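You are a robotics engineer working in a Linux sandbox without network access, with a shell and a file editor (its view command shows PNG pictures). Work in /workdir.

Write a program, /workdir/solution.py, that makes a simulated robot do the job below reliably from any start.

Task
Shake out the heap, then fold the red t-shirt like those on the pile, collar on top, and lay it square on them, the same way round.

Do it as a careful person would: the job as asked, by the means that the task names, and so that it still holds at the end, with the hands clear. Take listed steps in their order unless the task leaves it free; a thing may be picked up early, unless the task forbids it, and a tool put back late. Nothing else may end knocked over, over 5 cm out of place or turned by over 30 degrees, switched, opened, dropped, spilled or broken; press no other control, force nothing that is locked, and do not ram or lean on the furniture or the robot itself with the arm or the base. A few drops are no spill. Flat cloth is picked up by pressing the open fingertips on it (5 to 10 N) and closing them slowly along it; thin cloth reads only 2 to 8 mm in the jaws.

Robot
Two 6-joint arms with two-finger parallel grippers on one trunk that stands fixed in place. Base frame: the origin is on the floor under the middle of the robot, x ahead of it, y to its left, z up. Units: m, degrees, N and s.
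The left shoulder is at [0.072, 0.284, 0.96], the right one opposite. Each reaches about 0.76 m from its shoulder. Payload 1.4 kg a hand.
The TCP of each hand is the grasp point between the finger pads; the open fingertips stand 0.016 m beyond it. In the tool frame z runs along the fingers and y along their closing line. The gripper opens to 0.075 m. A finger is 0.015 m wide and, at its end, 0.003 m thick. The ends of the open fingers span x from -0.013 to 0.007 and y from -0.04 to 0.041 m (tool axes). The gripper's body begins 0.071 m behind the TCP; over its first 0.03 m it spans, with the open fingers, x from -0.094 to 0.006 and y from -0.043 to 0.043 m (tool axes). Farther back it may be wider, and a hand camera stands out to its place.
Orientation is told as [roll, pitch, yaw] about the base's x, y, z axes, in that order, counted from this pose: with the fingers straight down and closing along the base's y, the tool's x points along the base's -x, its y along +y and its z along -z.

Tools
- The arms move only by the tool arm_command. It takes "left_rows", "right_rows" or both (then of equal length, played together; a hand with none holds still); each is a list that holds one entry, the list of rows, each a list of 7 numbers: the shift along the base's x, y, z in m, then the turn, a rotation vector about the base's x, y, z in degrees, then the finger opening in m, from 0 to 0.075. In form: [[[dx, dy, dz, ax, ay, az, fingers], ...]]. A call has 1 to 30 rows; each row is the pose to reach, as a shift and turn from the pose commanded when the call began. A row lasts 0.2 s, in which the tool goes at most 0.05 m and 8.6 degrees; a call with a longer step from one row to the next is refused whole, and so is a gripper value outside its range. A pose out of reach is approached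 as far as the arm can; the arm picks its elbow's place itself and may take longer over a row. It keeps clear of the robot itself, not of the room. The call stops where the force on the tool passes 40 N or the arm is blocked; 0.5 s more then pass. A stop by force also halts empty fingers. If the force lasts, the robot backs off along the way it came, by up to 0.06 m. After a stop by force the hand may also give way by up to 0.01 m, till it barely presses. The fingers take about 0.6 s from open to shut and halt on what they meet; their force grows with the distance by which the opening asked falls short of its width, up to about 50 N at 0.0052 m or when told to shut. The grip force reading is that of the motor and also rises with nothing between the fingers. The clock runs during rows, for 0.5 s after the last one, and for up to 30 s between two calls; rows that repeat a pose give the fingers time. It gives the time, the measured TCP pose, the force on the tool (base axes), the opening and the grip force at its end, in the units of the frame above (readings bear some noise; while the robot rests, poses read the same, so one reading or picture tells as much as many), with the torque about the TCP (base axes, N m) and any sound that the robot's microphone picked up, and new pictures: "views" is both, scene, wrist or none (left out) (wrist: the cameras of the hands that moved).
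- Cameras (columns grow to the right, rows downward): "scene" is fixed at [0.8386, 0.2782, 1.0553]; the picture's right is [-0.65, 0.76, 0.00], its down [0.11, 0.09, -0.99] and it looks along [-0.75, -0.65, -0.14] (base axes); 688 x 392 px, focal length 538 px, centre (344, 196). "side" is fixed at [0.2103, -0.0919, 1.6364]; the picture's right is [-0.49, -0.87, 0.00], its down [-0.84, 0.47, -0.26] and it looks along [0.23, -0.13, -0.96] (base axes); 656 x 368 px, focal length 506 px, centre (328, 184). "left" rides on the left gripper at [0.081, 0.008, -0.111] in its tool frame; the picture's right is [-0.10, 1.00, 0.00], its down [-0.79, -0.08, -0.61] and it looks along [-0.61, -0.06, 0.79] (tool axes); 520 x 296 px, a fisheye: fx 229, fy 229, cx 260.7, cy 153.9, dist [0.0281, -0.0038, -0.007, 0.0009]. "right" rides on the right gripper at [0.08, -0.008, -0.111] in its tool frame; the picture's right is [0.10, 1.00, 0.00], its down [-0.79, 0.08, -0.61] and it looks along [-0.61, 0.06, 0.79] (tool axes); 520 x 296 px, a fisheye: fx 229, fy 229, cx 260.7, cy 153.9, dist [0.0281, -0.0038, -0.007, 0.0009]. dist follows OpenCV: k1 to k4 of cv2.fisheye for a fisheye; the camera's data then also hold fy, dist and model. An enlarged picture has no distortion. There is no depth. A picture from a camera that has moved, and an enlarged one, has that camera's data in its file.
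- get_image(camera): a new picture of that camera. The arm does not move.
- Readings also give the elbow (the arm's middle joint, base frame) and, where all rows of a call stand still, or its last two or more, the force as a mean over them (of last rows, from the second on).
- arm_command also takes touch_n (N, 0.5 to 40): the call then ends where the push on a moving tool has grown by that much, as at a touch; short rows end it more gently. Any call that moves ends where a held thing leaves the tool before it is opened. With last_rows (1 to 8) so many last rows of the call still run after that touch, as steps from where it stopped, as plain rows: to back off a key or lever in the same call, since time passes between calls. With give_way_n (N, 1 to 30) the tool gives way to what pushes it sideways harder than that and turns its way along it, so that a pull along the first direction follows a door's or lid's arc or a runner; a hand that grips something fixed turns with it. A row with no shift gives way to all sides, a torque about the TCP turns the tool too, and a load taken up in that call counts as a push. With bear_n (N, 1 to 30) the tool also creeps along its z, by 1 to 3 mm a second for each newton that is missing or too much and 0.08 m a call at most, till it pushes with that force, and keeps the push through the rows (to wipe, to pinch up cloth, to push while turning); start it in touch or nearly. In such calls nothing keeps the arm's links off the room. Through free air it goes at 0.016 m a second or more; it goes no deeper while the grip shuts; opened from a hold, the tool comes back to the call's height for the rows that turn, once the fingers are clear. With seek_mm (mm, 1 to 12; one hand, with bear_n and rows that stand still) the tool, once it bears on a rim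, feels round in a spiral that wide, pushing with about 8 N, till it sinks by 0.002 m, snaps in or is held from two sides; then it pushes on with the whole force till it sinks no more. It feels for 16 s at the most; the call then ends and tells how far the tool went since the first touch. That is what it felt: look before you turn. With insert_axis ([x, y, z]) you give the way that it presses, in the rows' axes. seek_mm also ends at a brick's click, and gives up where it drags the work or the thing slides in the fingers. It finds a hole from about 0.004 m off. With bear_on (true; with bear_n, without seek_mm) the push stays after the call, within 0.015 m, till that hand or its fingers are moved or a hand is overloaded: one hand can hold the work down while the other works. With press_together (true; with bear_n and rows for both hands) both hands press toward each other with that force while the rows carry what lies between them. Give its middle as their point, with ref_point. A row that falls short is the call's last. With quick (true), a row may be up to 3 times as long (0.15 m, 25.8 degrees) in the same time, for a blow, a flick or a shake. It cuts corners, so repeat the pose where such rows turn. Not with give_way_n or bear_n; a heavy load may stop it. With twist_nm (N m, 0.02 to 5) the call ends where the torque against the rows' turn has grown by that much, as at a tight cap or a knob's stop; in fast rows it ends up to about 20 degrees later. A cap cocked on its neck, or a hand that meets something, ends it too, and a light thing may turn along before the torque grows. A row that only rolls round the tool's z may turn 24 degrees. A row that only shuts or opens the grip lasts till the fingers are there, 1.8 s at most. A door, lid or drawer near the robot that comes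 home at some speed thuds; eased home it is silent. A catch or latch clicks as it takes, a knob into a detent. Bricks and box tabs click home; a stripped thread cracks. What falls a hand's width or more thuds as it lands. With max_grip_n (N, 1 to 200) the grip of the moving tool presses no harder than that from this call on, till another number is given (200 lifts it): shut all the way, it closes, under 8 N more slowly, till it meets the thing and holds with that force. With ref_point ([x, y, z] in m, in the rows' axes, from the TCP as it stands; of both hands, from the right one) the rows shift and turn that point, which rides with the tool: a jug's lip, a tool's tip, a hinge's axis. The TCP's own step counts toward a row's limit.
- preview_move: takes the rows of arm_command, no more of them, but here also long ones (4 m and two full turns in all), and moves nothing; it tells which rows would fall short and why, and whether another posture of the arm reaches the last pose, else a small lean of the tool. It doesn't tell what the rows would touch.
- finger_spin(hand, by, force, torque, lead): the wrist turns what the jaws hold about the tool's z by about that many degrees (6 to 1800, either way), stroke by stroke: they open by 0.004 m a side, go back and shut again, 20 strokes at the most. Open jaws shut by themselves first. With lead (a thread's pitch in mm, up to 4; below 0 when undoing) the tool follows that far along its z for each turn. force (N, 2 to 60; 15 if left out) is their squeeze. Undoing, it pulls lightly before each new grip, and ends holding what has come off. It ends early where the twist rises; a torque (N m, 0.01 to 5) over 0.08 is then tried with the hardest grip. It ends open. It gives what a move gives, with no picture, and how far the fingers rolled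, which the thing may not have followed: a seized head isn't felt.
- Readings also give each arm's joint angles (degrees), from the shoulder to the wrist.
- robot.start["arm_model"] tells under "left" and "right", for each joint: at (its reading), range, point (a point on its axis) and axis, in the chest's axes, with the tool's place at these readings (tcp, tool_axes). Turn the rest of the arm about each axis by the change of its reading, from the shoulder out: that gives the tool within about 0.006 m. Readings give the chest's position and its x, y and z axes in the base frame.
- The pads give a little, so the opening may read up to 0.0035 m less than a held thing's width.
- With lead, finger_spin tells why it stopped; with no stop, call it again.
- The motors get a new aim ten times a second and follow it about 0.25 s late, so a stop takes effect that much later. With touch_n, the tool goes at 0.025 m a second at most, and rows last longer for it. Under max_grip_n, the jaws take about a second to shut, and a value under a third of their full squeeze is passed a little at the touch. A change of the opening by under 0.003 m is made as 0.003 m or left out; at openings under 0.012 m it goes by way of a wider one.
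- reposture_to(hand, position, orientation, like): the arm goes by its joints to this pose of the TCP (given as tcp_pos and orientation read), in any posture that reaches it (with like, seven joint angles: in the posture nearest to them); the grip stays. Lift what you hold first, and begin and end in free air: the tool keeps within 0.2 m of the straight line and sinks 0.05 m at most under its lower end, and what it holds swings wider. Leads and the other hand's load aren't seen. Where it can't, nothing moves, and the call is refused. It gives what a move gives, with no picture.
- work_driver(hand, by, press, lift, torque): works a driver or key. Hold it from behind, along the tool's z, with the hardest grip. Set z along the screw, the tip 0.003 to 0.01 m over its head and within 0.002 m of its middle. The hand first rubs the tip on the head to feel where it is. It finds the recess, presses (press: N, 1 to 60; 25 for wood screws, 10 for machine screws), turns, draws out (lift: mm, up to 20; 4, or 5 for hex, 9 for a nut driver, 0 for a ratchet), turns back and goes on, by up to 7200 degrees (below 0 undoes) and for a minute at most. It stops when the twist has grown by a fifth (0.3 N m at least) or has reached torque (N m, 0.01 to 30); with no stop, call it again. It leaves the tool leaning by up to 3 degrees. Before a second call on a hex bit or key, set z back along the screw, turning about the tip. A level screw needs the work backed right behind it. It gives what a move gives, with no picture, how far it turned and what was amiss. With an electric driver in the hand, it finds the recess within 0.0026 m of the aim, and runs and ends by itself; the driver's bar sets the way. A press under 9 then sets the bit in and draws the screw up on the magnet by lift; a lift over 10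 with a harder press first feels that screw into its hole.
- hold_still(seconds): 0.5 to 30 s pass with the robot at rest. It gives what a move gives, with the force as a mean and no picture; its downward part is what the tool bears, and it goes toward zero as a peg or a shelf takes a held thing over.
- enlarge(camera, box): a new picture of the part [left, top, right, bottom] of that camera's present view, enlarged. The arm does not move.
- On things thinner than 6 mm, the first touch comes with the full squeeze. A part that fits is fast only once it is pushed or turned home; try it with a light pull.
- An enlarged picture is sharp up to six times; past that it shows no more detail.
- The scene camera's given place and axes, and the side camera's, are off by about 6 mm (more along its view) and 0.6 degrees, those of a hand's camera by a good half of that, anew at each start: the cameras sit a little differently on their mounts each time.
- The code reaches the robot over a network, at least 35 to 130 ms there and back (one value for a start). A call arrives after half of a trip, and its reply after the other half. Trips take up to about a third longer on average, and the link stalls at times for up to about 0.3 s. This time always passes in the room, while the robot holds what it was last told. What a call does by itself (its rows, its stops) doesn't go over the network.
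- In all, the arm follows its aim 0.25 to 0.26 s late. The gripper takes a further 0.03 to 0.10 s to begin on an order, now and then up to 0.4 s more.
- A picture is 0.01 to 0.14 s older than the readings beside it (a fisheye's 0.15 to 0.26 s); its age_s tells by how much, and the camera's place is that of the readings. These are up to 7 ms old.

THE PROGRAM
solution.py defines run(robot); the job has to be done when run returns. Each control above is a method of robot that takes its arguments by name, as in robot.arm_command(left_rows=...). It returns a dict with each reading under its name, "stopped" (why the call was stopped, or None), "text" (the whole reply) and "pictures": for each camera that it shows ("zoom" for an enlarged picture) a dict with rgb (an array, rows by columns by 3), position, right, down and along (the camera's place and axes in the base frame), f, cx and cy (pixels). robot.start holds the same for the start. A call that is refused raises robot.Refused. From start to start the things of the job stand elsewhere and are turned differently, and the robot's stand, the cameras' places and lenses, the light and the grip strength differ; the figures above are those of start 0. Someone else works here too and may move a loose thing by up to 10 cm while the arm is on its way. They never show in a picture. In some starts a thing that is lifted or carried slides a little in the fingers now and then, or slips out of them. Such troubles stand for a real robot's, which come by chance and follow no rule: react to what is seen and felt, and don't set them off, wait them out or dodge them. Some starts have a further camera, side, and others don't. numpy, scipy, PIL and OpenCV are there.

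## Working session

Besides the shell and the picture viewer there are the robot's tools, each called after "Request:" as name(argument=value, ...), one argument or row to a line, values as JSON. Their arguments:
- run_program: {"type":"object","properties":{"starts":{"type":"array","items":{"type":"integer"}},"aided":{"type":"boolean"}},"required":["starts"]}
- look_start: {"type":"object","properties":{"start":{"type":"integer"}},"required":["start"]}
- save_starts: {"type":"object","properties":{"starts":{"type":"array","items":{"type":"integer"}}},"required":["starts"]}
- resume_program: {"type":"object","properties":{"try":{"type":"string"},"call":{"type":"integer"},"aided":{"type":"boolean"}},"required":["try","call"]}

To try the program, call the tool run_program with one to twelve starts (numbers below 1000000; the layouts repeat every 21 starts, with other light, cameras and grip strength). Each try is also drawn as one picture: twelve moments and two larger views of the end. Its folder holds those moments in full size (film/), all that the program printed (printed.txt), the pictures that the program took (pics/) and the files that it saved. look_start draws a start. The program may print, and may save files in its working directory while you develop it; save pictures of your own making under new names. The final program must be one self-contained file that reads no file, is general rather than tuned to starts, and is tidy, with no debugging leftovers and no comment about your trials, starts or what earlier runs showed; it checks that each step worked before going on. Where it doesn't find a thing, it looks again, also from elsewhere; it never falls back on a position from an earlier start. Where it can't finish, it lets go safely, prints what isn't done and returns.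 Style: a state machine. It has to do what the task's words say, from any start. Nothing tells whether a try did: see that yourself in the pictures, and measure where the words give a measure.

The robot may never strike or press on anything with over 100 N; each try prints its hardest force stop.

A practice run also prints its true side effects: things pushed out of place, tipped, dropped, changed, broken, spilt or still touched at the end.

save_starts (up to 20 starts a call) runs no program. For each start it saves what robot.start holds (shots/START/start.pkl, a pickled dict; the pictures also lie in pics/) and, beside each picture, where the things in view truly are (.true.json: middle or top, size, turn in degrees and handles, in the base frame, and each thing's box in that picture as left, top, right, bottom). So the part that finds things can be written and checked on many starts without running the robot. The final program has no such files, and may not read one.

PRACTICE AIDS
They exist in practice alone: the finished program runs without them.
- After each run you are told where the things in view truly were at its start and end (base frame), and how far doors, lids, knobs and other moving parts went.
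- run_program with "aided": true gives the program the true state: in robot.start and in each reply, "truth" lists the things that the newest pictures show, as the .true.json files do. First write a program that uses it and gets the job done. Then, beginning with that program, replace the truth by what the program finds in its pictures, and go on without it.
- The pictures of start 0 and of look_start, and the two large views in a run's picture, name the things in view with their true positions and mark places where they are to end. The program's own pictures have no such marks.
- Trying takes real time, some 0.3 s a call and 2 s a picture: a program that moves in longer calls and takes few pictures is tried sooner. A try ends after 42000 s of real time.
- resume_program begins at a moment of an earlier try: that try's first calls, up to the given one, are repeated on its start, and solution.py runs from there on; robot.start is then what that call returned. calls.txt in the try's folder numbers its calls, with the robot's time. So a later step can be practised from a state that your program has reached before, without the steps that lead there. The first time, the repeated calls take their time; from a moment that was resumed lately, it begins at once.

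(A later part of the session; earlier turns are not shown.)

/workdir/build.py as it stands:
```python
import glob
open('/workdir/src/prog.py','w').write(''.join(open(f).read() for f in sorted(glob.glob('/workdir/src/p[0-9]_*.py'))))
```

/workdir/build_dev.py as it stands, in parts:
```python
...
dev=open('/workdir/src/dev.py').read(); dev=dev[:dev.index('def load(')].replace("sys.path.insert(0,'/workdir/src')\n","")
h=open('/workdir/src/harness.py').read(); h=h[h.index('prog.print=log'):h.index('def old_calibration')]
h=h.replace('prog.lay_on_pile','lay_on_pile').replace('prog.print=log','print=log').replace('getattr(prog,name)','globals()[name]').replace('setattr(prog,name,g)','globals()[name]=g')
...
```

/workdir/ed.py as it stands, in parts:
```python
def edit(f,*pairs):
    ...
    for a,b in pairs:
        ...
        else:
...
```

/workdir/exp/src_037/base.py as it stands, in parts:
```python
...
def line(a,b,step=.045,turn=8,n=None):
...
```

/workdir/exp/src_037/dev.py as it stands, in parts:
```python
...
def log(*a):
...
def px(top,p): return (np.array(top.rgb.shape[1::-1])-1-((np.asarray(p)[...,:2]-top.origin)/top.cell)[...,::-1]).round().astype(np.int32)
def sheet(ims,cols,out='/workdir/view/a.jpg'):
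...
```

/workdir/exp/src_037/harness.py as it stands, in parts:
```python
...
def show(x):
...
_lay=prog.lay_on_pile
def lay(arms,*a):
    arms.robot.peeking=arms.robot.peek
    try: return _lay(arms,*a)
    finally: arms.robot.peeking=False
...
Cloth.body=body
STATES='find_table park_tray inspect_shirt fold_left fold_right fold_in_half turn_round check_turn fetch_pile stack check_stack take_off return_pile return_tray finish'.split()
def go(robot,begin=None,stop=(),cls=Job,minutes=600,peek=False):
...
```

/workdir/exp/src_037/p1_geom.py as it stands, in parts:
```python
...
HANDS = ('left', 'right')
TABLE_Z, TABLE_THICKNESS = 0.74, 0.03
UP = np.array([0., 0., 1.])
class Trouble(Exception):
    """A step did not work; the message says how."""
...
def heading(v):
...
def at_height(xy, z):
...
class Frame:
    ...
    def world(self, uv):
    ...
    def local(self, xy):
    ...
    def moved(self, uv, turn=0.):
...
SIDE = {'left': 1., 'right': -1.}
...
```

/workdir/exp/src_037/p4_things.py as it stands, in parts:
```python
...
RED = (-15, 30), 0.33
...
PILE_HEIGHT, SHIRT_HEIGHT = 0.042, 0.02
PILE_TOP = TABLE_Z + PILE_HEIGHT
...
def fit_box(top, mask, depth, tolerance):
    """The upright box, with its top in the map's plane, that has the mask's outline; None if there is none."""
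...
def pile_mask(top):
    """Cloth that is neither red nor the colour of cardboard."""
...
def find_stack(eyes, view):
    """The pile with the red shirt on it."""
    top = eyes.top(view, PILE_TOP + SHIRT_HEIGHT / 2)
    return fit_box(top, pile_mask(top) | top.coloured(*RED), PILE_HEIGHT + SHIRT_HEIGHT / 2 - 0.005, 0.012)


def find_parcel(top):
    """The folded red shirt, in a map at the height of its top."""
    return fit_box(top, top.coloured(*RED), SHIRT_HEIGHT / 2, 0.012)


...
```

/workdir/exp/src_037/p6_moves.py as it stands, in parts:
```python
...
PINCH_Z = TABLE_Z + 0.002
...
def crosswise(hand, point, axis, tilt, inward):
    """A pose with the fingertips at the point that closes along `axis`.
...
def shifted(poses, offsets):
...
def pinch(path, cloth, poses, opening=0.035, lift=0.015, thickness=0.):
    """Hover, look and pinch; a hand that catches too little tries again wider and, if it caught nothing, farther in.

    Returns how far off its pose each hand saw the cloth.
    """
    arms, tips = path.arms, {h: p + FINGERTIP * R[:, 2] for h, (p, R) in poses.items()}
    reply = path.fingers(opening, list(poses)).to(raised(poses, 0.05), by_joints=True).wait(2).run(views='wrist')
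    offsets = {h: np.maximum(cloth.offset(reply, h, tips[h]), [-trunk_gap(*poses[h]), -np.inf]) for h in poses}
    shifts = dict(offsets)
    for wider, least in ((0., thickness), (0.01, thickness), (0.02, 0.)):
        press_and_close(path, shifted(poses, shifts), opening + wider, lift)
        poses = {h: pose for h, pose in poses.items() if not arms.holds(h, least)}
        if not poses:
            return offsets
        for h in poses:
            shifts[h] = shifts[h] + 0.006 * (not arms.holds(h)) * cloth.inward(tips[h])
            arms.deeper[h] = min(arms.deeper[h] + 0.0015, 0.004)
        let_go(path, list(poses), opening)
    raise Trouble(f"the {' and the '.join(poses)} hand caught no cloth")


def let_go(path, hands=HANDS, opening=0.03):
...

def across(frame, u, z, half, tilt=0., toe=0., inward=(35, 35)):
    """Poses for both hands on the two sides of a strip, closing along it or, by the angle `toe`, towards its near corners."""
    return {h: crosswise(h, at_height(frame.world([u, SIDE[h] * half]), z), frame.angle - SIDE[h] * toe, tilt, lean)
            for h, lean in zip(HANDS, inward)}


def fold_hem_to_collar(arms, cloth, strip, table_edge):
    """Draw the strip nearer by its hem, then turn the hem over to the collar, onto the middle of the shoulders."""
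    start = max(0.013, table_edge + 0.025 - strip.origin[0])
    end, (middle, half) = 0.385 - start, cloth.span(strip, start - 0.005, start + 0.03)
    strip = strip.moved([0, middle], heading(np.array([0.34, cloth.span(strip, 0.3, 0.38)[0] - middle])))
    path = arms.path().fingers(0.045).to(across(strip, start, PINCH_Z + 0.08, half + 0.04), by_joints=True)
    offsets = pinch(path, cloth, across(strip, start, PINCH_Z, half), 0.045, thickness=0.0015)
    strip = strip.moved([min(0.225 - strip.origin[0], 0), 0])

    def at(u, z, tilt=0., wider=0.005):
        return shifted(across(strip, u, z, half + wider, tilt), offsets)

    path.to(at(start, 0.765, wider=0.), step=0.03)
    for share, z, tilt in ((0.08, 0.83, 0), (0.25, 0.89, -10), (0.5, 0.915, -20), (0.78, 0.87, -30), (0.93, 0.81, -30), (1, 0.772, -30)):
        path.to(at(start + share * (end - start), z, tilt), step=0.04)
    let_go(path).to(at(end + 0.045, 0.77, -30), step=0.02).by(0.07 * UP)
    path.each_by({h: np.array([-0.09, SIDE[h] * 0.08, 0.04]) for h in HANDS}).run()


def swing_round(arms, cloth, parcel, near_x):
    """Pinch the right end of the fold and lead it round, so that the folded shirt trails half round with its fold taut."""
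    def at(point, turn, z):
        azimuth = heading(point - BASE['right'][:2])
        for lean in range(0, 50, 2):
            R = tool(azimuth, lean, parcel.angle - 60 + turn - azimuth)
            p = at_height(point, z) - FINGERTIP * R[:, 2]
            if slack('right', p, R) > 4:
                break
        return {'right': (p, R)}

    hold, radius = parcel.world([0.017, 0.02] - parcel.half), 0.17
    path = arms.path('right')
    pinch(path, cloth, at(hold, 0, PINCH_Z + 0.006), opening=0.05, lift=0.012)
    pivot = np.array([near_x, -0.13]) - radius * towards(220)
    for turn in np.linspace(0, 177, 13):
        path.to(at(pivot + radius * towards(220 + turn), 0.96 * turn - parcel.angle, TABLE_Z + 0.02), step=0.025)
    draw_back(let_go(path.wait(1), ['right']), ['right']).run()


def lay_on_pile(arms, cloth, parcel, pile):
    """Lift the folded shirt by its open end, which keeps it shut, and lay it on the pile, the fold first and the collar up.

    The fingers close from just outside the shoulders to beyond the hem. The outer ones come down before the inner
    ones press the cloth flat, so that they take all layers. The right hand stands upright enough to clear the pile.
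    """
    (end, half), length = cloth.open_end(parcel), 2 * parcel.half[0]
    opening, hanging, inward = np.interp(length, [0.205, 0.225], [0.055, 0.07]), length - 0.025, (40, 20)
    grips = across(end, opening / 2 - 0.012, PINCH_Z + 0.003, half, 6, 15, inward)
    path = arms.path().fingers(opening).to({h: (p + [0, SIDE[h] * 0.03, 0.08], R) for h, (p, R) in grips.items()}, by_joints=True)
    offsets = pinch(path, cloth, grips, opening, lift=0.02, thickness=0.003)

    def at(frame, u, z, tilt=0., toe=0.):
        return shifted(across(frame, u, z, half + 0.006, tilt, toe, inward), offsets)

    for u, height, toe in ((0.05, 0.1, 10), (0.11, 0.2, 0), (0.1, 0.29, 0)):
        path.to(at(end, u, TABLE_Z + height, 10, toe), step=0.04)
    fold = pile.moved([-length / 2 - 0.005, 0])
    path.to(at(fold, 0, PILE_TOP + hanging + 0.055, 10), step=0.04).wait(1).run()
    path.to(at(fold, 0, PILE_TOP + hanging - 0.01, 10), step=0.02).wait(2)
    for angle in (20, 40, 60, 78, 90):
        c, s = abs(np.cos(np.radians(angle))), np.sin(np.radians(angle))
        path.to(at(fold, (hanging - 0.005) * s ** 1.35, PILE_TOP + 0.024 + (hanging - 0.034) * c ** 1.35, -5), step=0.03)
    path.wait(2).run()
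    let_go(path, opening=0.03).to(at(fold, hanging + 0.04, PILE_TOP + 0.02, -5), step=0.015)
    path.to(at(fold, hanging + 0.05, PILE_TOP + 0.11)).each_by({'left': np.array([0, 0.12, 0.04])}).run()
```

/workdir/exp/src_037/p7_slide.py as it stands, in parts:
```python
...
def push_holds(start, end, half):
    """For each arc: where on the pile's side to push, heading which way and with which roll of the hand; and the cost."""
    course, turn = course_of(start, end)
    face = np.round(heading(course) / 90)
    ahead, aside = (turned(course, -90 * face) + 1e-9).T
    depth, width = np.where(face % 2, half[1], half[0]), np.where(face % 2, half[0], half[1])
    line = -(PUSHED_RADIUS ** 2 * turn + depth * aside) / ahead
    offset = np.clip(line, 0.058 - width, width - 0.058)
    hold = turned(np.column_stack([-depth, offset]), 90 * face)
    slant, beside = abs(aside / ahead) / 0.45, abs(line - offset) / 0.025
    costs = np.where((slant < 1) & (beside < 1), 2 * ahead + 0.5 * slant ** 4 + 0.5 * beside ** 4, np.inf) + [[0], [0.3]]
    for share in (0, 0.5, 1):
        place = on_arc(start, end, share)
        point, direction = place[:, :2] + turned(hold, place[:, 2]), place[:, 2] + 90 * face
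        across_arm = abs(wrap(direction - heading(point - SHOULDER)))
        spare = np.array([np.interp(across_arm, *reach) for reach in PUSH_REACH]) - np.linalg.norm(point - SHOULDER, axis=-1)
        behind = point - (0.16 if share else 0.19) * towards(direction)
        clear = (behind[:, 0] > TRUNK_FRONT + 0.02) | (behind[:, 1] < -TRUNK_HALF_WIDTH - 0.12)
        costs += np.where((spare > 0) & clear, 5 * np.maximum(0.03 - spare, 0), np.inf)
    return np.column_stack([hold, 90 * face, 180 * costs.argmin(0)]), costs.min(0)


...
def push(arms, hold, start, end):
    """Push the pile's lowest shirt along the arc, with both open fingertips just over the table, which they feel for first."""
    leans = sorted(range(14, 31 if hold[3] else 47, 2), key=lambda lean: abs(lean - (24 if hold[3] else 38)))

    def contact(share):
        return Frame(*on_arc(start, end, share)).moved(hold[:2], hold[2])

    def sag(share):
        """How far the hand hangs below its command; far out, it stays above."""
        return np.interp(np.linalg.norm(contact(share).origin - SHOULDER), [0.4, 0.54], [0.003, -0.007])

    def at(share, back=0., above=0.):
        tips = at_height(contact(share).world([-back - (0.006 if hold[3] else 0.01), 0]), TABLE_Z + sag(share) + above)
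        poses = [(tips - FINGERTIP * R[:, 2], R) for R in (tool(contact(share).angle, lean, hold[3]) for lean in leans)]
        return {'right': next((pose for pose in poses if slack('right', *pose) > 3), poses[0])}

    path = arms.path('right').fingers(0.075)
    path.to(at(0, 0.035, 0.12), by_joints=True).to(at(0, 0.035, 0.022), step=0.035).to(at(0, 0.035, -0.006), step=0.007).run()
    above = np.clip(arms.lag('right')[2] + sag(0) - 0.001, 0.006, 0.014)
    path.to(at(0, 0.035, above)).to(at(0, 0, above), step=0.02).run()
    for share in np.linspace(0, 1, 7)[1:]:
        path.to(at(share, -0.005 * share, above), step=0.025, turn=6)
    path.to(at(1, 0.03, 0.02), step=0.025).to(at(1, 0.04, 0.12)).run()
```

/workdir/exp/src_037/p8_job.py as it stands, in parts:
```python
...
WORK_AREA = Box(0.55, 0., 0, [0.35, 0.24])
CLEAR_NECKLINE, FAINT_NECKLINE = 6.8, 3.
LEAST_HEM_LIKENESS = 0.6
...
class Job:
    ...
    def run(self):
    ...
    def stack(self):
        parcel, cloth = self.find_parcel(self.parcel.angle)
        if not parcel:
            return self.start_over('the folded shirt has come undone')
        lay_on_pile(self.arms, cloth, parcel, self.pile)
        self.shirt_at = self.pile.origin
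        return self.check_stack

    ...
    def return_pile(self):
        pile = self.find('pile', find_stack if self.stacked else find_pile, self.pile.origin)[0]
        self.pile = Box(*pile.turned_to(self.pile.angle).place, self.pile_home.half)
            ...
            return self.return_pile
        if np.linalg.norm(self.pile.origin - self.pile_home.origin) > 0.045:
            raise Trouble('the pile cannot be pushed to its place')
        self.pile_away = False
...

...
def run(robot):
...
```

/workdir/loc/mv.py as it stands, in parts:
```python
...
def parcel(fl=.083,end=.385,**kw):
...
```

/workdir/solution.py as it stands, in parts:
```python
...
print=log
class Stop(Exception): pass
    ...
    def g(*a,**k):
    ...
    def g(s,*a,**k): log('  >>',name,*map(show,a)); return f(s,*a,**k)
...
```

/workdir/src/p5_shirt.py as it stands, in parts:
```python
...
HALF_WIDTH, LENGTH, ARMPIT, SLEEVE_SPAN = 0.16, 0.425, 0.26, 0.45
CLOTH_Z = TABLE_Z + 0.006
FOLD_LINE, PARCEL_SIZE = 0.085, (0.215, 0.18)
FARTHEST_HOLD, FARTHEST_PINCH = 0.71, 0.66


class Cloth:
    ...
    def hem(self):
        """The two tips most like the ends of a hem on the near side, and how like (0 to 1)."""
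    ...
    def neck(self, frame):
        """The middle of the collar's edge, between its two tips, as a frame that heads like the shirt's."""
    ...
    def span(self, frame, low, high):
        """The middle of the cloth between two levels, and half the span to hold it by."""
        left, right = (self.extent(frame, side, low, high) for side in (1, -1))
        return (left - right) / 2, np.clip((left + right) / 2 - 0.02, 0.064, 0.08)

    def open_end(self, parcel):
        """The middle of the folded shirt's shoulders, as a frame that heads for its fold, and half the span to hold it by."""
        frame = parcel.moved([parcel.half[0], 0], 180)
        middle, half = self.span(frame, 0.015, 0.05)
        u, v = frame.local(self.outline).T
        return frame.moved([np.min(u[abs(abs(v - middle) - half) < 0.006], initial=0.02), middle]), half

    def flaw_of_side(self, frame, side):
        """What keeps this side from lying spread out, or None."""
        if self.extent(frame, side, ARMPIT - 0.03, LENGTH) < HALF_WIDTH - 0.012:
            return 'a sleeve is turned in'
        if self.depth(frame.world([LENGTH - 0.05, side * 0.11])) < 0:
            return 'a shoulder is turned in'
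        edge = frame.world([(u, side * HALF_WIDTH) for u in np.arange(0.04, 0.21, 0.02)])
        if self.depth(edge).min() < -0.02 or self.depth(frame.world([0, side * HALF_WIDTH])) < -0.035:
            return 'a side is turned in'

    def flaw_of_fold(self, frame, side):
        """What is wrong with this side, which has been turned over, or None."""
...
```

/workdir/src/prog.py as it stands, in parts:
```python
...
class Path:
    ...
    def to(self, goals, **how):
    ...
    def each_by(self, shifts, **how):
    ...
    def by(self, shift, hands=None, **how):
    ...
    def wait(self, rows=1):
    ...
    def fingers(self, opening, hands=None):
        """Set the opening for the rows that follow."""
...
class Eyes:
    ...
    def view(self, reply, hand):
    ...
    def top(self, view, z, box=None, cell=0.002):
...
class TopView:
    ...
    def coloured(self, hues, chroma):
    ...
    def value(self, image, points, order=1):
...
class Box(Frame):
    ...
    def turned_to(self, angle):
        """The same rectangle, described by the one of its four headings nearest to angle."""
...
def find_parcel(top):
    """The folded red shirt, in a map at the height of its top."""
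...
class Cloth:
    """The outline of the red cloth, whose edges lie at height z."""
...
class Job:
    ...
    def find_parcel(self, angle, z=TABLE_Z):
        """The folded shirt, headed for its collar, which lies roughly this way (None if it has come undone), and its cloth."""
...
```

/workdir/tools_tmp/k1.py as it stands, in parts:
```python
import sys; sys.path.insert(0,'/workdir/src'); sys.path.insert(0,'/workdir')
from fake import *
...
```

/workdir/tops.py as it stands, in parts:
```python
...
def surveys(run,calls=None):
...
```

```bash
cd /workdir && cp /tmp/*.py tools_tmp/ 2>/dev/null; cat > /tmp/e38.py <<'EOF'
import sys; sys.path.insert(0,'/workdir')
from ed import edit
edit('p5_shirt.py',
 ("FARTHEST_HOLD, FARTHEST_PINCH = 0.71, 0.66","FARTHEST_HOLD, FARTHEST_PINCH = 0.71, 0.66\nLEAST_HALF_SPAN = 0.064  # of two hands side by side"),
 ("np.clip((left + right) / 2 - 0.02, 0.064, 0.08)","np.clip((left + right) / 2 - 0.02, LEAST_HALF_SPAN, 0.08)"),
 (("    def open_end(self, parcel):","    def flaw_of_side"),'''    def open_end(self, parcel):
        """The middle between the folded shirt's shoulders, as a frame that heads for its fold."""
        frame = parcel.moved([parcel.half[0], 0], 180)
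        middle = self.span(frame, 0.015, 0.05)[0]
        collar = frame.local(self.neck(parcel.moved([parcel.half[0] - LENGTH, 0])).origin)[1]
        middle += np.clip(collar - middle, -0.012, 0.012)
        u, v = frame.local(self.outline).T
        edges = [np.min(u[abs(v - middle - side * LEAST_HALF_SPAN) < 0.006], initial=0.02) for side in (1, -1)]
        return frame.moved([np.mean(edges), middle])

    def shoulder_left_behind(self, reply, hand, end):
        """Whether this hand's camera still sees cloth on the table where the shoulder on its side lay."""
        x, y = end.origin
        close = self.eyes.top(self.eyes.view(reply, hand), CLOTH_Z, (x - 0.1, x + 0.1, y - 0.1, y + 0.1))
        points = end.world(np.mgrid[-0.02:0.03:0.002, 0.01:0.08:0.002].reshape(2, -1).T * [1, SIDE[hand]])
        return close.value(close.coloured(*RED), points, 0).mean() > 0.25

'''))
edit('p6_moves.py',
 ("shifted(poses, shifts), opening + wider, lift)","shifted(poses, shifts), min(opening + wider, 0.075), lift)"),
 (("def across(","def fold_hem_to_collar"),'''def across(frame, u, z, half, tilt=0., inward=(35, 35)):
    """Poses for both hands on the two sides of a strip, closing along it."""
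    return {h: crosswise(h, at_height(frame.world([u, SIDE[h] * half]), z), frame.angle, tilt, lean) for h, lean in zip(HANDS, inward)}


'''),
 (("def fold_hem_to_collar","def swing_round"),'''def fold_hem_to_collar(arms, cloth, strip, table_edge):
    """Draw the strip nearer by its hem, then turn the hem over to just below the collar."""
    start = max(0.013, table_edge + 0.025 - strip.origin[0])
    end, (middle, half) = 0.375 - start, cloth.span(strip, start - 0.005, start + 0.03)
    strip = strip.moved([0, middle], heading(np.array([LENGTH, -middle])))
    path = arms.path().fingers(0.045).to(across(strip, start, PINCH_Z + 0.08, half + 0.04), by_joints=True)
    offsets = pinch(path, cloth, across(strip, start, PINCH_Z, half), 0.045, thickness=0.0015)
    strip = strip.moved([min(0.225 - strip.origin[0], 0), 0])

    def at(share, z, tilt=0., beyond=0., wider=0.005):
        """The side that was folded last lies on top and reaches farther, so its hand stops shorter."""
        poses = across(strip, start + share * (end - start) + beyond, z, half + wider, tilt)
        return shifted(poses, {h: offsets[h] + 0.005 * share * np.array([SIDE[h], 1]) for h in HANDS})

    path.to(at(0, 0.765, wider=0.), step=0.03)
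    for share, z, tilt in ((0.08, 0.83, 0), (0.25, 0.89, -10), (0.5, 0.915, -20), (0.78, 0.87, -30), (0.93, 0.81, -30), (1, 0.772, -30)):
        path.to(at(share, z, tilt), step=0.04)
    let_go(path).to(at(1, 0.77, -30, beyond=0.045), step=0.02).by(0.07 * UP)
    path.each_by({h: np.array([-0.09, SIDE[h] * 0.08, 0.04]) for h in HANDS}).run()


'''),
 (("def lay_on_pile",None),'''class OpenEnd:
    """The folded shirt, to be taken by the end where its hem lies on its shoulders: hanging from there, it keeps shut."""

    OPENING, OUTSIDE, TILT = 0.06, 0.008, 9
    INWARD = (40, 20)  # the right hand stands upright enough to clear the pile

    def __init__(self, arms, cloth, parcel):
        self.path, self.cloth, self.end = arms.path(), cloth, cloth.open_end(parcel)
        self.length, middle = 2 * parcel.half[0], self.end.local(parcel.origin)
        self.hanging, self.aside = middle[0] + self.length / 2 - self.OPENING + self.OUTSIDE, -middle[1]
        self.offsets = {h: np.zeros(2) for h in HANDS}

    def at(self, frame, u, z, tilt, wider=0.006):
        return shifted(across(frame, u, z, LEAST_HALF_SPAN + wider, tilt, self.INWARD), self.offsets)

    def take(self, checked):
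        """The fingers close from just outside the shoulders to beyond the hem.

        The outer ones come down before the inner ones press the cloth flat, so that they take all layers.
        """
        path, end, u = self.path, self.end, self.OPENING / 2 - self.OUTSIDE
        path.fingers(self.OPENING).to(self.at(end, u, PINCH_Z + 0.08, self.TILT, 0.03), by_joints=True)
        self.offsets = pinch(path, self.cloth, self.at(end, u, PINCH_Z + 0.004, self.TILT, 0), self.OPENING, lift=0.02, thickness=0.003)
        reply = path.to(self.at(end, u + 0.045, TABLE_Z + 0.08, 10, 0.003), step=0.03).wait(2).run(views='wrist')
        missed = [h for h in HANDS if self.cloth.shoulder_left_behind(reply, h, end)]
        if missed and checked:
            let_go(path.to(self.at(end, u, TABLE_Z + 0.025, 0), step=0.03)).to(self.at(end, u - 0.035, TABLE_Z + 0.02, 5), step=0.02)
            path.by(0.08 * UP).run()
            raise Trouble(f"the {' and the '.join(missed)} hand missed the shoulder")

    def lay_on(self, pile):
        """Let the fold down just before the pile and draw the shirt over it, so that it lies taut with its collar up."""
        path, hanging, drawn = self.path, self.hanging, 0.02
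        for u, height in ((0.11, 0.2), (0.1, 0.29)):
            path.to(self.at(self.end, u, TABLE_Z + height, 10), step=0.04)
        fold = pile.moved([-self.length / 2 - drawn, self.aside])
        path.to(self.at(fold, 0, PILE_TOP + hanging + 0.065, 10), step=0.04).wait(1).run()
        path.to(self.at(fold, 0, PILE_TOP + hanging, 10), step=0.02).wait(2)
        for angle in (20, 40, 60, 78, 90):
            c, s = abs(np.cos(np.radians(angle))), np.sin(np.radians(angle))
            path.to(self.at(fold, (hanging + drawn) * s ** 1.35, PILE_TOP + 0.024 + (hanging - 0.024) * c ** 1.35, -5), step=0.03)
        path.wait(2).run()
        let_go(path, opening=0.03).to(self.at(fold, hanging + drawn + 0.045, PILE_TOP + 0.02, -5), step=0.015)
        path.to(self.at(fold, hanging + drawn + 0.055, PILE_TOP + 0.11, 0)).each_by({'left': np.array([0, 0.12, 0.04])}).run()


def lay_on_pile(arms, cloth, parcel, pile, checked):
    held = OpenEnd(arms, cloth, parcel)
    held.take(checked)
    held.lay_on(pile)
'''))
edit('p4_things.py',
 (("    top = eyes.top(view, PILE_TOP + SHIRT_HEIGHT / 2)","def find_parcel"),'''    top = eyes.top(view, PILE_TOP + SHIRT_HEIGHT)
    return fit_box(top, pile_mask(top) | top.coloured(*RED), PILE_HEIGHT + SHIRT_HEIGHT - 0.005, 0.025)


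'''))
edit('p7_slide.py',
 ("path.to(at(0, 0.035, 0.12), by_joints=True).to(at(0, 0.035, 0.022), step=0.035).to(at(0, 0.035, -0.006), step=0.007).run()","path.to(at(0, 0.045, 0.12), by_joints=True).to(at(0, 0.045, 0.022), step=0.035).to(at(0, 0.045, -0.006), step=0.007).run()"),
 ("path.to(at(0, 0.035, above)).to(at(0, 0, above), step=0.02).run()","path.to(at(0, 0.045, above)).to(at(0, 0.004, above), step=0.02).run()"),
 ("at(share, -0.005 * share, above)","at(share, 0.004, above)"),
 ("path.to(at(1, 0.03, 0.02), step=0.025).to(at(1, 0.04, 0.12)).run()","path.to(at(1, 0.035, 0.02), step=0.025).to(at(1, 0.045, 0.12)).run()"))
edit('p8_job.py',
 ("CLEAR_NECKLINE, FAINT_NECKLINE = 6.8, 3.","CLEAR_NECKLINE, FAINT_NECKLINE = 6.8, 4."),
 ("lay_on_pile(self.arms, cloth, parcel, self.pile)","lay_on_pile(self.arms, cloth, parcel, self.pile, checked=self.troubles < 2)"),
 ("""self.pile_home.origin) > 0.045:
            raise Trouble('the pile cannot be pushed to its place')""","""self.pile_home.origin) > 0.05:
            self.not_done.append('the pile cannot be pushed back to its place')"""))
EOF
python3 /tmp/e38.py && python3 build.py && sed -i 's/open_end=lambda s,P:(P.moved(\[P.half\[0\],0\],180),.066)/open_end=lambda s,P:P.moved([P.half[0],0.005],180)\n    shoulder_left_behind=lambda *a:MISS/; s/^Y0,A0=-.01,3; DX=0/Y0,A0=-.01,3; DX=0; MISS=False/; s/\[.107,.085\]),P))/[.107,.085]),P,True))/' /tmp/k1.py && python3 /tmp/k1.py lay half && python3 /tmp/k1.py lay180 MISS=True; grep -n "def arms_gap" -A22 src/p1_geom.py
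```

```text
hem_x 0.295
 half t 18  bad 0 [] []
 lay172 t 25  bad 0 [] []
 lay180 t 24  bad 0 [] []
 lay188 t 24  bad 0 [] []
hem_x 0.295
 half t 18  bad 0 [] []
 lay172 t 25  bad 0 [] []
 lay180 t 24  bad 0 [] []
 lay188 t 24  bad 0 [] []
hem_x 0.315
 half t 18  bad 0 [] []
 lay172 t 25  bad 0 [] []
 lay180 t 24  bad 0 [] []
 lay188 t 24  bad 0 [] []
hem_x 0.365
 half t 19  bad 0 [] []
 lay172 t 25  bad 0 [] []
 lay180 t 24  bad 0 [] []
 lay188 t 24  bad 0 [] []
hem_x 0.39
 half t 19  bad 0 [] []
 lay172 t 25  bad 0 [] []
 lay180 t 24  bad 0 [] []
 lay188 t 24  bad 0 [] []
hem_x 0.295
 lay180 t 13 Trouble('the left and the right hand missed the shoulder') bad 0 [] []
hem_x 0.295
 lay180 t 13 Trouble('the left and the right hand missed the shoulder') bad 0 [] []
hem_x 0.315
 lay180 t 13 Trouble('the left and the right hand missed the shoulder') bad 0 [] []
hem_x 0.365
 lay180 t 13 Trouble('the left and the right hand missed the shoulder') bad 0 [] []
hem_x 0.39
 lay180 t 13 Trouble('the left and the right hand missed the shoulder') bad 0 [] []
166:def arms_gap(poses):
167-    """Roughly the clearance between the two arms in these poses."""
168-    def points(hand, p, R):
169-        q = inverse(hand, p, R)
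170-        turn = rz(-SIDE[hand] * q[0])
171-        shoulder = BASE[hand] + turn @ [0.02, 0, 0]
172-        elbow, forearm = shoulder + turn @ ry(q[1]) @ [0, 0, UPPER_ARM], turn @ ry(q[1] + q[2] - 90)
173-        bend, wrist = elbow + forearm @ [FOREARM, 0, FOREARM_RISE], p - R @ WRIST_TO_TCP
174-        links = ((shoulder, elbow), (elbow + forearm @ [0.05, 0, FOREARM_RISE], bend), (bend, wrist), (wrist, p),
175-                 (p - 0.11 * R[:, 2], p + R @ TCP_TO_CAMERA))
176-        return np.vstack([np.linspace(*link, 9) for link in links])
177-
178-    left, right = (points(h, *poses[h]) for h in HANDS)
179-    radii = np.repeat([0.06, 0.047, 0.061, 0.02, 0.012], 9)
180-    return (np.linalg.norm(left[:, None] - right, axis=-1) - radii - radii[:, None]).min()
181-
182-
183-def read_pose(reply, hand):
184-    turn = Rotation.from_euler('xyz', reply[hand + '_orientation'], degrees=True)
185-    return np.array(reply[hand + '_tcp_pos']), turn.as_matrix() @ DOWN
```

```bash
cd /workdir && python3 - <<'EOF'
s=open('src/harness.py').read()
s=s.replace("def lay(arms,*a):\n    arms.robot.peeking=arms.robot.peek\n    try: return _lay(arms,*a)","def lay(arms,*a,**k):\n    arms.robot.peeking=arms.robot.peek\n    try: return _lay(arms,*a,**k)")
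s=s.replace("STATES='find_table","""_slb=Cloth.shoulder_left_behind
def slb(s,reply,hand,end):
    x,y=end.origin; close=s.eyes.top(s.eyes.view(reply,hand),CLOTH_Z,(x-.1,x+.1,y-.1,y+.1)); pts=end.world(np.mgrid[-0.02:0.03:0.002, 0.01:0.08:0.002].reshape(2,-1).T*[1,SIDE[hand]])
    r=_slb(s,reply,hand,end); log('    behind',hand,show(end),'red %.2f seen %.2f'%(close.value(close.coloured(*RED),pts,0).mean(),close.value(close.clear.astype(np.uint8),pts,0).mean()),r); return r
Cloth.shoulder_left_behind=slb
_lo=OpenEnd.lay_on
def lay_on(s,pile):
    log('    lay_on length %.3f hanging %.3f aside %.3f'%(s.length,s.hanging,s.aside),s.offsets); return _lo(s,pile)
OpenEnd.lay_on=lay_on
STATES='find_table""")
open('src/harness.py','w').write(s)
EOF
cat build_dev.py smoke.py; cat /tmp/g2.py
```

```text
"""build_dev.py TAIL : solution.py = program + logging harness in one file"""
import sys,re
prog=open('/workdir/src/prog.py').read().replace("def run(robot):\n    Job(robot).run()\n","")
dev=open('/workdir/src/dev.py').read(); dev=dev[:dev.index('def load(')].replace("sys.path.insert(0,'/workdir/src')\n","")
h=open('/workdir/src/harness.py').read(); h=h[h.index('prog.print=log'):h.index('def old_calibration')]
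h=h.replace('prog.lay_on_pile','lay_on_pile').replace('prog.print=log','print=log').replace('getattr(prog,name)','globals()[name]').replace('setattr(prog,name,g)','globals()[name]=g')
for a,b in(('def offset(','def _spy_offset('),('Cloth.offset=offset','Cloth.offset=_spy_offset'),('def take(','def _spy_take('),('Side.take=take','Side.take=_spy_take'),('def body(','def _spy_body('),('Cloth.body=body','Cloth.body=_spy_body')): h=h.replace(a,b)
open('/workdir/solution.py','w').write(prog+dev+h+sys.argv[1].replace('\\n','\n')+'\n')
"""smoke.py RUN : runs each state of a recorded run once on the kinematic fake with the recorded pictures"""
import sys,os; sys.path.insert(0,'/workdir'); os.makedirs('/tmp/fake_start1',exist_ok=True); os.chdir('/tmp/fake_start1')
from fake import *
from tops import eyes_for
R=sys.argv[1]; L=load(R); txt=open(f'/workdir/runs/{R}/log.txt').read().split('\n')
f=Fake(R+':0'); job=Job(f); E,_,_=eyes_for(R); E.robot=f; job.eyes=E; job.arms.joint_errors=E.joint_errors
_off=Cloth.offset; aims={}; n=0
for l in txt:
    if l.startswith('#'): n=int(l[1:].split()[0])
    m=re.match(r'\s+offset (\w+)',l)
    if m: aims.setdefault(m[1],[]).append(n)
def offset(s,reply,hand,point):
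    k=next((k for k in aims[hand] if cur[0]<k<=cur[1]),None)
    if k is None: return np.zeros(2)
    try: return _off(s,L[k][3],hand,point)
    except Trouble as t: print('     offset:',t); return np.zeros(2)
Cloth.offset=offset
def stretch(s,most): s.half_span=min(most,.22)
Spread.stretch=stretch
states=[(l.split()[1],int(l.split()[3])) for l in txt if l.startswith('==')]
for (st,n),(nxt,m) in zip(states[1:],states[2:]+[('',len(L))]):
    cur=n,m; views=[k for k in range(n+1,min(m+1,len(L))) if L[k][1]=='arm_command' and 'right' in L[k][3].get('pictures',{}) and L[k][3]['right_tcp_pos'][2]>1.2]
    zooms=[L[k][3] for k in range(n+1,min(m+1,len(L))) if L[k][1]=='enlarge']
    def look(point): return E.survey(L[views.pop(0) if len(views)>1 else views[0]][3],'right')
    job.look=look
    if zooms: f.enlarge=lambda **k:zooms.pop(0) if len(zooms)>1 else zooms[0]
    else: E.enlarged=lambda v,p:v
    if zooms and 'enlarged' in E.__dict__: del E.enlarged
    job.arms.path().to({'left':ASIDE['left'],'right':viewpoint(MIDDLE)},by_joints=True,opening=0.).run(); f.bad=[]; f.close=[]; job.visits[st]+=1
    try: r=getattr(job,st)(); r=r and r.__name__
    except Trouble as t: r='Trouble '+str(t)
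    print(st,n,'->',r,'' if r==nxt else f'(was {nxt})',f.bad[:1] or '',f.close[:2] or '')
import sys,cv2,numpy as np
sys.path.insert(0,'/workdir')
from tops import *
run=sys.argv[1]; states=sys.argv[3].split(','); cols=int(sys.argv[4]); cell=float(sys.argv[5]) if len(sys.argv)>5 else .001; ims=[]
for s in sys.argv[2].split(','):
    R=f'{run}_start{s}'; txt=open(f'/workdir/runs/{R}/log.txt').read().split('\n'); n=0; st=''; calls={}
    for l in txt:
        if l.startswith('#'): n=int(l[1:].split()[0])
        if l.startswith('=='): st=l.split()[1]
        if st=='take_off': break
        if ('find_cloth' in l or 'find_stack' in l) and st in states: calls[st]=n
    for st,(n,E,v) in zip(calls,surveys(R,list(calls.values()))):
        z={'turn_round':.755,'check_turn':.755,'stack':.755,'check_stack':.797,'finish':.797}.get(st,.75)
        c=Cloth(E,v,z); x,y=(c.points.min(0)+c.points.max(0))/2
        h=.24 if st.startswith('fold') else .145
        t=E.top(v,z,(x-h,x+h,y-.13,y+.13),cell); im=np.clip(t.rgb[::-1,::-1,::-1]*255/np.percentile(t.rgb[...,0][t.coloured(*RED)>0],99.5),0,255).astype(np.uint8).copy()
        cv2.putText(im,f"{s} #{n} {st}",(2,11),0,.4,(255,0,0),1); ims.append(im)
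sheet(ims,cols)
```

```bash
cd /workdir && cat > /tmp/o38.py <<'EOF'
"""o38.py RUN N,N cols: grips at 'stack'"""
import sys,cv2,numpy as np
sys.path.insert(0,'/workdir')
from tops import *
run=sys.argv[1]; ims=[]
for s in sys.argv[2].split(','):
    R=f'{run}_start{s}'; txt=open(f'/workdir/runs/{R}/log.txt').read().split('\n'); n=0; st=''; calls=[]
    for l in txt:
        if l.startswith('#'): n=int(l[1:].split()[0])
        if l.startswith('=='): st=l.split()[1]
        if 'find_cloth' in l and st=='stack': calls.append(n)
    for n,E,v in surveys(R,calls) if calls else ():
        c=Cloth(E,v,.754); P=find_parcel(c.top)
        x,y=c.middle; t=E.top(v,.754,(x-.14,x+.13,y-.125,y+.125),.0009); im=np.clip(t.rgb[::-1,::-1,::-1]*255/np.percentile(t.rgb[...,0][t.coloured(*RED)>0],99.5),0,255).astype(np.uint8).copy()
        if P:
            P=P.turned_to(180); e=c.open_end(P)
            for k in(1,-1): cv2.line(im,*map(tuple,px(t,e.world([(-OpenEnd.OUTSIDE,k*.064),(OpenEnd.OPENING-OpenEnd.OUTSIDE,k*.064)]))),(0,255,255),1)
            m=e.local(P.origin); print(s,2*P.half,'shoulder->fold %.3f aside %.3f'%(m[0]+P.half[0],-m[1]),'angle %.0f'%P.angle)
        cv2.putText(im,f"{s} #{n}",(2,11),0,.4,(255,0,0),1); ims.append(im)
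sheet(ims,int(sys.argv[3]))
EOF
python3 /tmp/o38.py 037 190,191,192,197,198,199,201,203,204,211,219,222 4; python3 smoke.py 037_start191 2>&1 | tail -22
```

```text
190 [0.202 0.176] shoulder->fold 0.206 aside -0.012 angle 175
191 [0.206 0.179] shoulder->fold 0.210 aside -0.009 angle 180
192 [0.202 0.183] shoulder->fold 0.207 aside -0.010 angle 179
197 [0.205 0.184] shoulder->fold 0.208 aside -0.012 angle -179
198 [0.206 0.178] shoulder->fold 0.211 aside 0.008 angle 176
199 [0.206 0.194] shoulder->fold 0.210 aside -0.012 angle 177
201 [0.208 0.181] shoulder->fold 0.210 aside -0.008 angle 169
201 [0.203 0.181] shoulder->fold 0.201 aside -0.009 angle 174
203 [0.205 0.165] shoulder->fold 0.207 aside -0.006 angle -174
204 [0.201 0.173] shoulder->fold 0.207 aside 0.007 angle 172
211 [0.204 0.172] shoulder->fold 0.209 aside 0.010 angle 177
211 [0.202 0.171] shoulder->fold 0.201 aside 0.001 angle 177
219 [0.201 0.176] shoulder->fold 0.207 aside 0.011 angle -179
222 [0.213 0.18 ] shoulder->fold 0.217 aside -0.004 angle 174
inspect_shirt 17 -> inspect_shirt   
inspect_shirt 26 -> fold_left   
fold_left 28 -> fold_right   
fold_right 36 -> fold_in_half   
fold_in_half 44 -> turn_round   
turn_round 49 -> check_turn (was turn_round)  
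turn_round 54 -> check_turn   
check_turn 60 -> fetch_pile   
fetch_pile 61 -> fetch_pile   
fetch_pile 66 -> fetch_pile   
fetch_pile 69 -> fetch_pile   
fetch_pile 72 -> stack   
stack 73 -> check_stack   
check_stack 80 -> return_pile   
return_pile 82 -> return_pile   
return_pile 86 -> return_pile   
return_pile 91 -> return_pile   
return_pile 95 -> return_pile   ['call 90 arm 0.309@0 body -0.018@26r', 'call 91 arm 0.502@0 body 0.008@0r']
return_pile 99 -> return_tray   
return_tray 100 -> return_tray   
return_tray 104 -> finish   
finish 105 -> None (was )  
```

View /workdir/view/a.jpg

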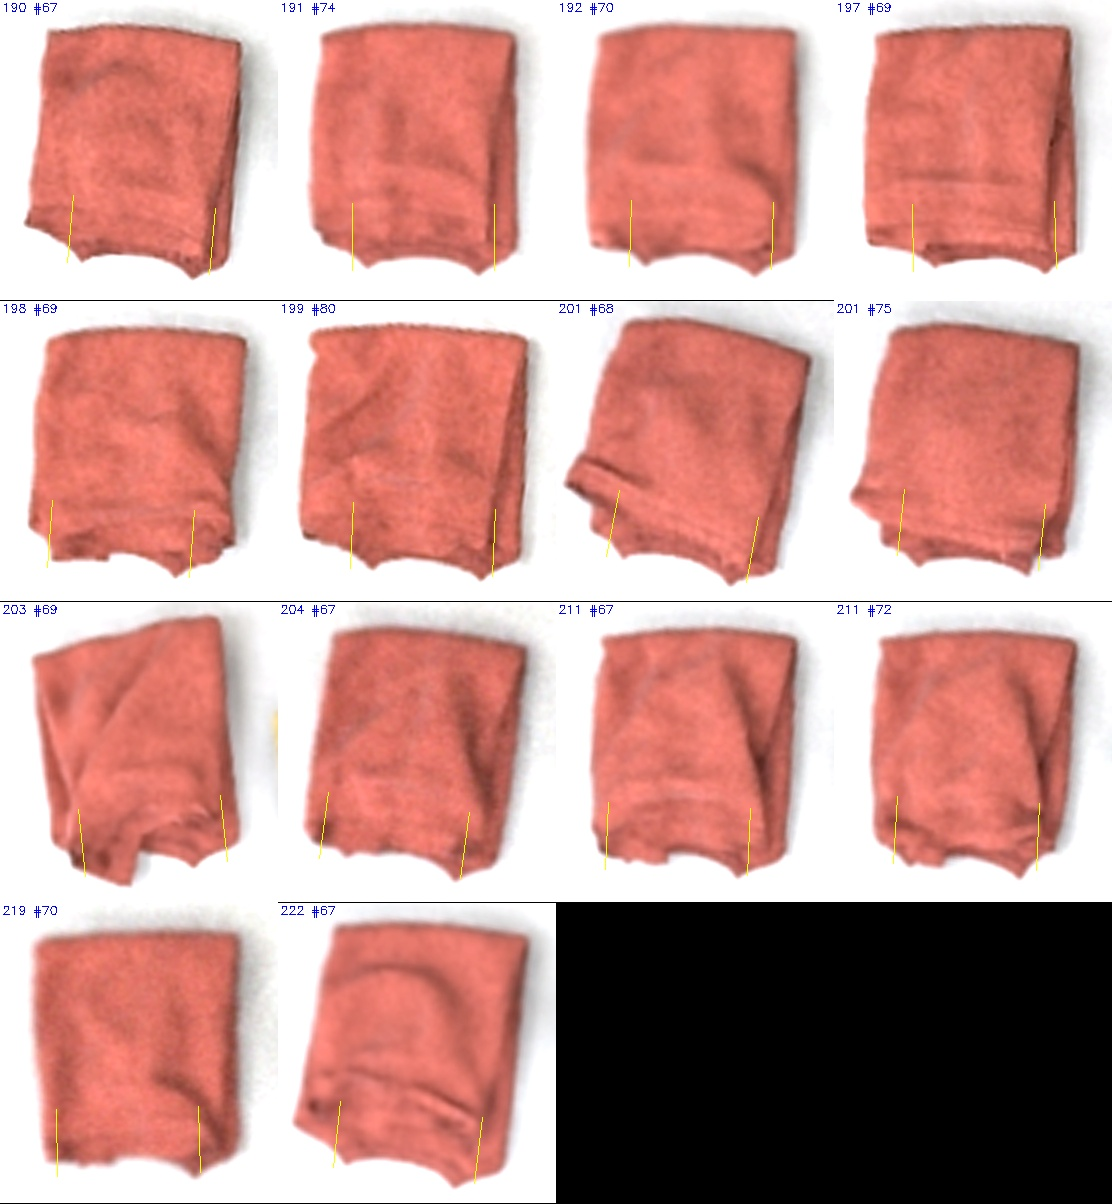

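```bash
cd /workdir && sed -i 's/middle += np.clip(collar - middle, -0.012, 0.012)/middle += np.clip(collar - middle, -0.008, 0.008)/' src/p5_shirt.py && sed -i 's/(0.16 if share else 0.19)/(0.165 if share else 0.2)/' src/p7_slide.py && python3 build.py && grep -n "push\|find_stack\|plan_slide" runs/037_start191/log.txt | cut -c1-200; cat > /tmp/patch_push.py <<'EOF'
import sys,os; sys.path.insert(0,'/workdir'); 
import re,numpy as np
sys.argv=['smoke.py',sys.argv[1]]
src=open('/workdir/smoke.py').read().replace("states=[","_p=prog.push\ndef push(a,h,s,e): print('   push',h,s,e); _p(a,h,s,e)\nprog.push=push\nstates=[")
exec(src)
EOF
python3 /tmp/patch_push.py 037_start191 | tail -13; cat coll.py; grep -n "TRUNK" src/p1_geom.py
```

```text
126:    plan_slide Box([  0.544  -0.832 -30.404] [0.21  0.173]) [ 0.415 -0.215  0.   ] [0.025 0.02  8.   ] . . -> ([-0.067  0.044], [  0.433  -0.629 -28.251])
133:    plan_slide Box([  0.447  -0.648 -27.649] [0.21  0.173]) [ 0.415 -0.215  0.   ] [0.025 0.02  8.   ] . . -> ([0.013 0.044], [ 0.459 -0.398 -2.396])
140:    plan_slide Box([ 0.467 -0.416  2.281] [0.21  0.173]) [ 0.415 -0.215  0.   ] [0.025 0.02  8.   ] . . -> ([-0.011  0.039], [ 0.416 -0.217  0.678])
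147:    plan_slide Box([ 0.42  -0.227  3.834] [0.21  0.173]) [ 0.415 -0.215  0.   ] [0.025 0.02  8.   ] . . -> None
168:    find_stack . . -> Box([ 0.421 -0.236  9.762] [0.201 0.189])
169:    plan_slide Box([ 0.421 -0.236  9.762] [0.21  0.173]) [  0.544  -0.832 -30.404] [0.014 0.014 7.   ] . . -> ([  0.022   0.086 -90.    180.   ], [ 0.408 -0.424 -8.331])
170:  > push . [  0.022   0.086 -90.    180.   ] [ 0.421 -0.236  9.762] [ 0.408 -0.424 -8.331]
176:    find_stack . . -> Box([ 0.429 -0.441  1.522] [0.202 0.19 ])
177:    plan_slide Box([ 0.429 -0.441  1.522] [0.21  0.173]) [  0.544  -0.832 -30.404] [0.014 0.014 7.   ] . . -> ([  0.003   0.086 -90.      0.   ], [  0.428  -0.639 -13.434])
178:  > push . [  0.003   0.086 -90.      0.   ] [ 0.429 -0.441  1.522] [  0.428  -0.639 -13.434]
185:    find_stack . . -> Box([ 0.441 -0.655 82.346] [0.191 0.197])
186:    plan_slide Box([ 0.441 -0.655 -7.654] [0.21  0.173]) [  0.544  -0.832 -30.404] [0.014 0.014 7.   ] . . -> ([ -0.016   0.086 -90.      0.   ], [  0.449  -0.791 -10.616])
187:  > push . [ -0.016   0.086 -90.      0.   ] [ 0.441 -0.655 -7.654] [  0.449  -0.791 -10.616]
193:    find_stack . . -> Box([ 0.456 -0.81  85.728] [0.186 0.211])
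194:    plan_slide Box([ 0.456 -0.81  -4.272] [0.21  0.173]) [  0.544  -0.832 -30.404] [0.014 0.014 7.   ] . . -> ([-0.105  0.028  0.     0.   ], [  0.542  -0.83  -29.273])
195:  > push . [-0.105  0.028  0.     0.   ] [ 0.456 -0.81  -4.272] [  0.542  -0.83  -29.273]
201:    find_stack . . -> Box([ 0.556 -0.828 69.941] [0.19  0.211])
202:    plan_slide Box([  0.556  -0.828 -20.059] [0.21  0.173]) [  0.544  -0.832 -30.404] [0.014 0.014 7.   ] . . -> None
215:    find_stack . . -> Box([ 0.556 -0.829 69.729] [0.189 0.21 ])
check_stack 80 -> return_pile   
   push [  0.004   0.086 -90.    180.   ] [ 0.42  -0.236  9.81 ] [  0.444  -0.458 -12.297]
return_pile 82 -> return_pile   
   push [  0.002   0.086 -90.      0.   ] [ 0.428 -0.44   1.783] [  0.416  -0.722 -19.626]
return_pile 86 -> return_pile   
   push [ -0.016   0.086 -90.      0.   ] [ 0.44  -0.653 -7.371] [  0.449  -0.791 -10.616]
return_pile 91 -> return_pile   
   push [-0.105  0.028  0.     0.   ] [ 0.453 -0.807 -4.707] [  0.542  -0.83  -29.273]
return_pile 95 -> return_pile   ['call 91 arm 0.309@0 body -0.018@26r', 'call 92 arm 0.502@0 body 0.008@0r']
return_pile 99 -> return_tray   
return_tray 100 -> return_tray   
return_tray 104 -> finish   
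finish 105 -> None (was )  
import sys,re; sys.path.insert(0,'/workdir/src')
from dev import *
from prog import *
def skeleton(h,p,R):
    q=inverse(h,p,R); s=-SIDE[h]; M=rz(s*q[0]); a=BASE[h]+M@[.02,0,0]; M=M@ry(q[1]); b=a+M@[0,0,UPPER_ARM]; M=M@ry(q[2]-90); b2=b+M@[.05,0,FOREARM_RISE]; c=b+M@[FOREARM,0,FOREARM_RISE]
    d=p-R@WRIST_TO_TCP; T=lambda *v:p+R@np.array(v,float)
    return [(a,b),(b2,c),(c,d),(d,T(-.044,0,-.08)),(T(-.044,-.02,-.07),T(-.044,.02,-.07)),(T(0,0,-.11),T(.081,0,-.111)),(T(-.03,0,-.06),T(0,0,.01))]
def dist(A,B):
    t=np.linspace(0,1,9)[:,None]; a=np.array([p+t*(q-p) for p,q in A]); b=np.array([p+t*(q-p) for p,q in B])
    return np.linalg.norm(a[:,None,:,None]-b[None,:,None,:],axis=-1).min((2,3))
if 0:
    S=pickle.load(open('runs/014_start13/samples.pkl','rb')); X=[];Y=[]
    for G,t in S:
        if 'body' in t:
            for h in HANDS:
                for l in t.split('\n'):
                    if l.startswith(h) and 'body' in l and len(sys.argv)>1: print(h,G[h][0],inverse(h,*G[h][:2]).round(),l[22:34])
            continue
        if 'row 1' in t: continue
        X.append(dist(*[skeleton(h,*G[h][:2]) for h in HANDS])); Y.append('other arm' in t)
    X=np.array(X);Y=np.array(Y); print(len(Y),Y.sum())
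    gap=lambda r:(X-r[:,None]-r[None,:]).min((1,2))
    f=lambda r:np.logaddexp(0,np.where(Y,1,-1)*gap(r)/.004).sum()+(((r-.055)/.02)**2).sum()
    r=minimize(f,np.full(7,.055),method='Powell').x; g=gap(r); print(r,((g<0)!=Y).sum(),'max gap of hits',np.sort(g[Y])[-6:],'min gap of free',np.sort(g[~Y])[:6])
RAD=np.array([0.06,0.047,0.061,0.025,0.008,0.012,0.014])
def arm_gap(G): return (dist(*[skeleton(h,*G[h][:2]) for h in HANDS])-RAD[:,None]-RAD[None,:]).min()
def body_gap(h,p,R):
    B=np.array([[a+s*(b-a) for s in np.linspace(0,1,7)] for a,b in skeleton(h,p,R)[1:]])
    d=np.stack([np.maximum(B[...,0]-.165,0),np.maximum(np.maximum(B[...,2]-.851,.826-B[...,2]),0)],-1); return (np.linalg.norm(d,axis=-1)-np.array([.047,.038,.025,.007,.018,.014])[:,None]).min()
95:TRUNK_FRONT, TRUNK_TOP, TRUNK_HALF_WIDTH = 0.165, 0.93, 0.47
163:    return min((p + R @ TCP_TO_CAMERA)[0] - 0.02, (p - R @ WRIST_TO_TCP)[0] - 0.037) - TRUNK_FRONT
```

```bash
cd /workdir && python3 build.py; python3 build_dev.py 'LAST_RESTART=0\ndef run(robot):\n    go(robot,minutes=105,peek=True)'; python3 -c "
import runpy; g=runpy.run_path('solution.py'); print(g['OpenEnd'].lay_on, g['LAST_RESTART'])"; python3 fake.py 037_start191:0 2>&1 | tail -2; mkdir -p exp/src_038 && cp src/*.py exp/src_038/
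```

```text
<function lay_on at 0x7f269084f560> 0
037_start191:0 t 99 0 [] []
```

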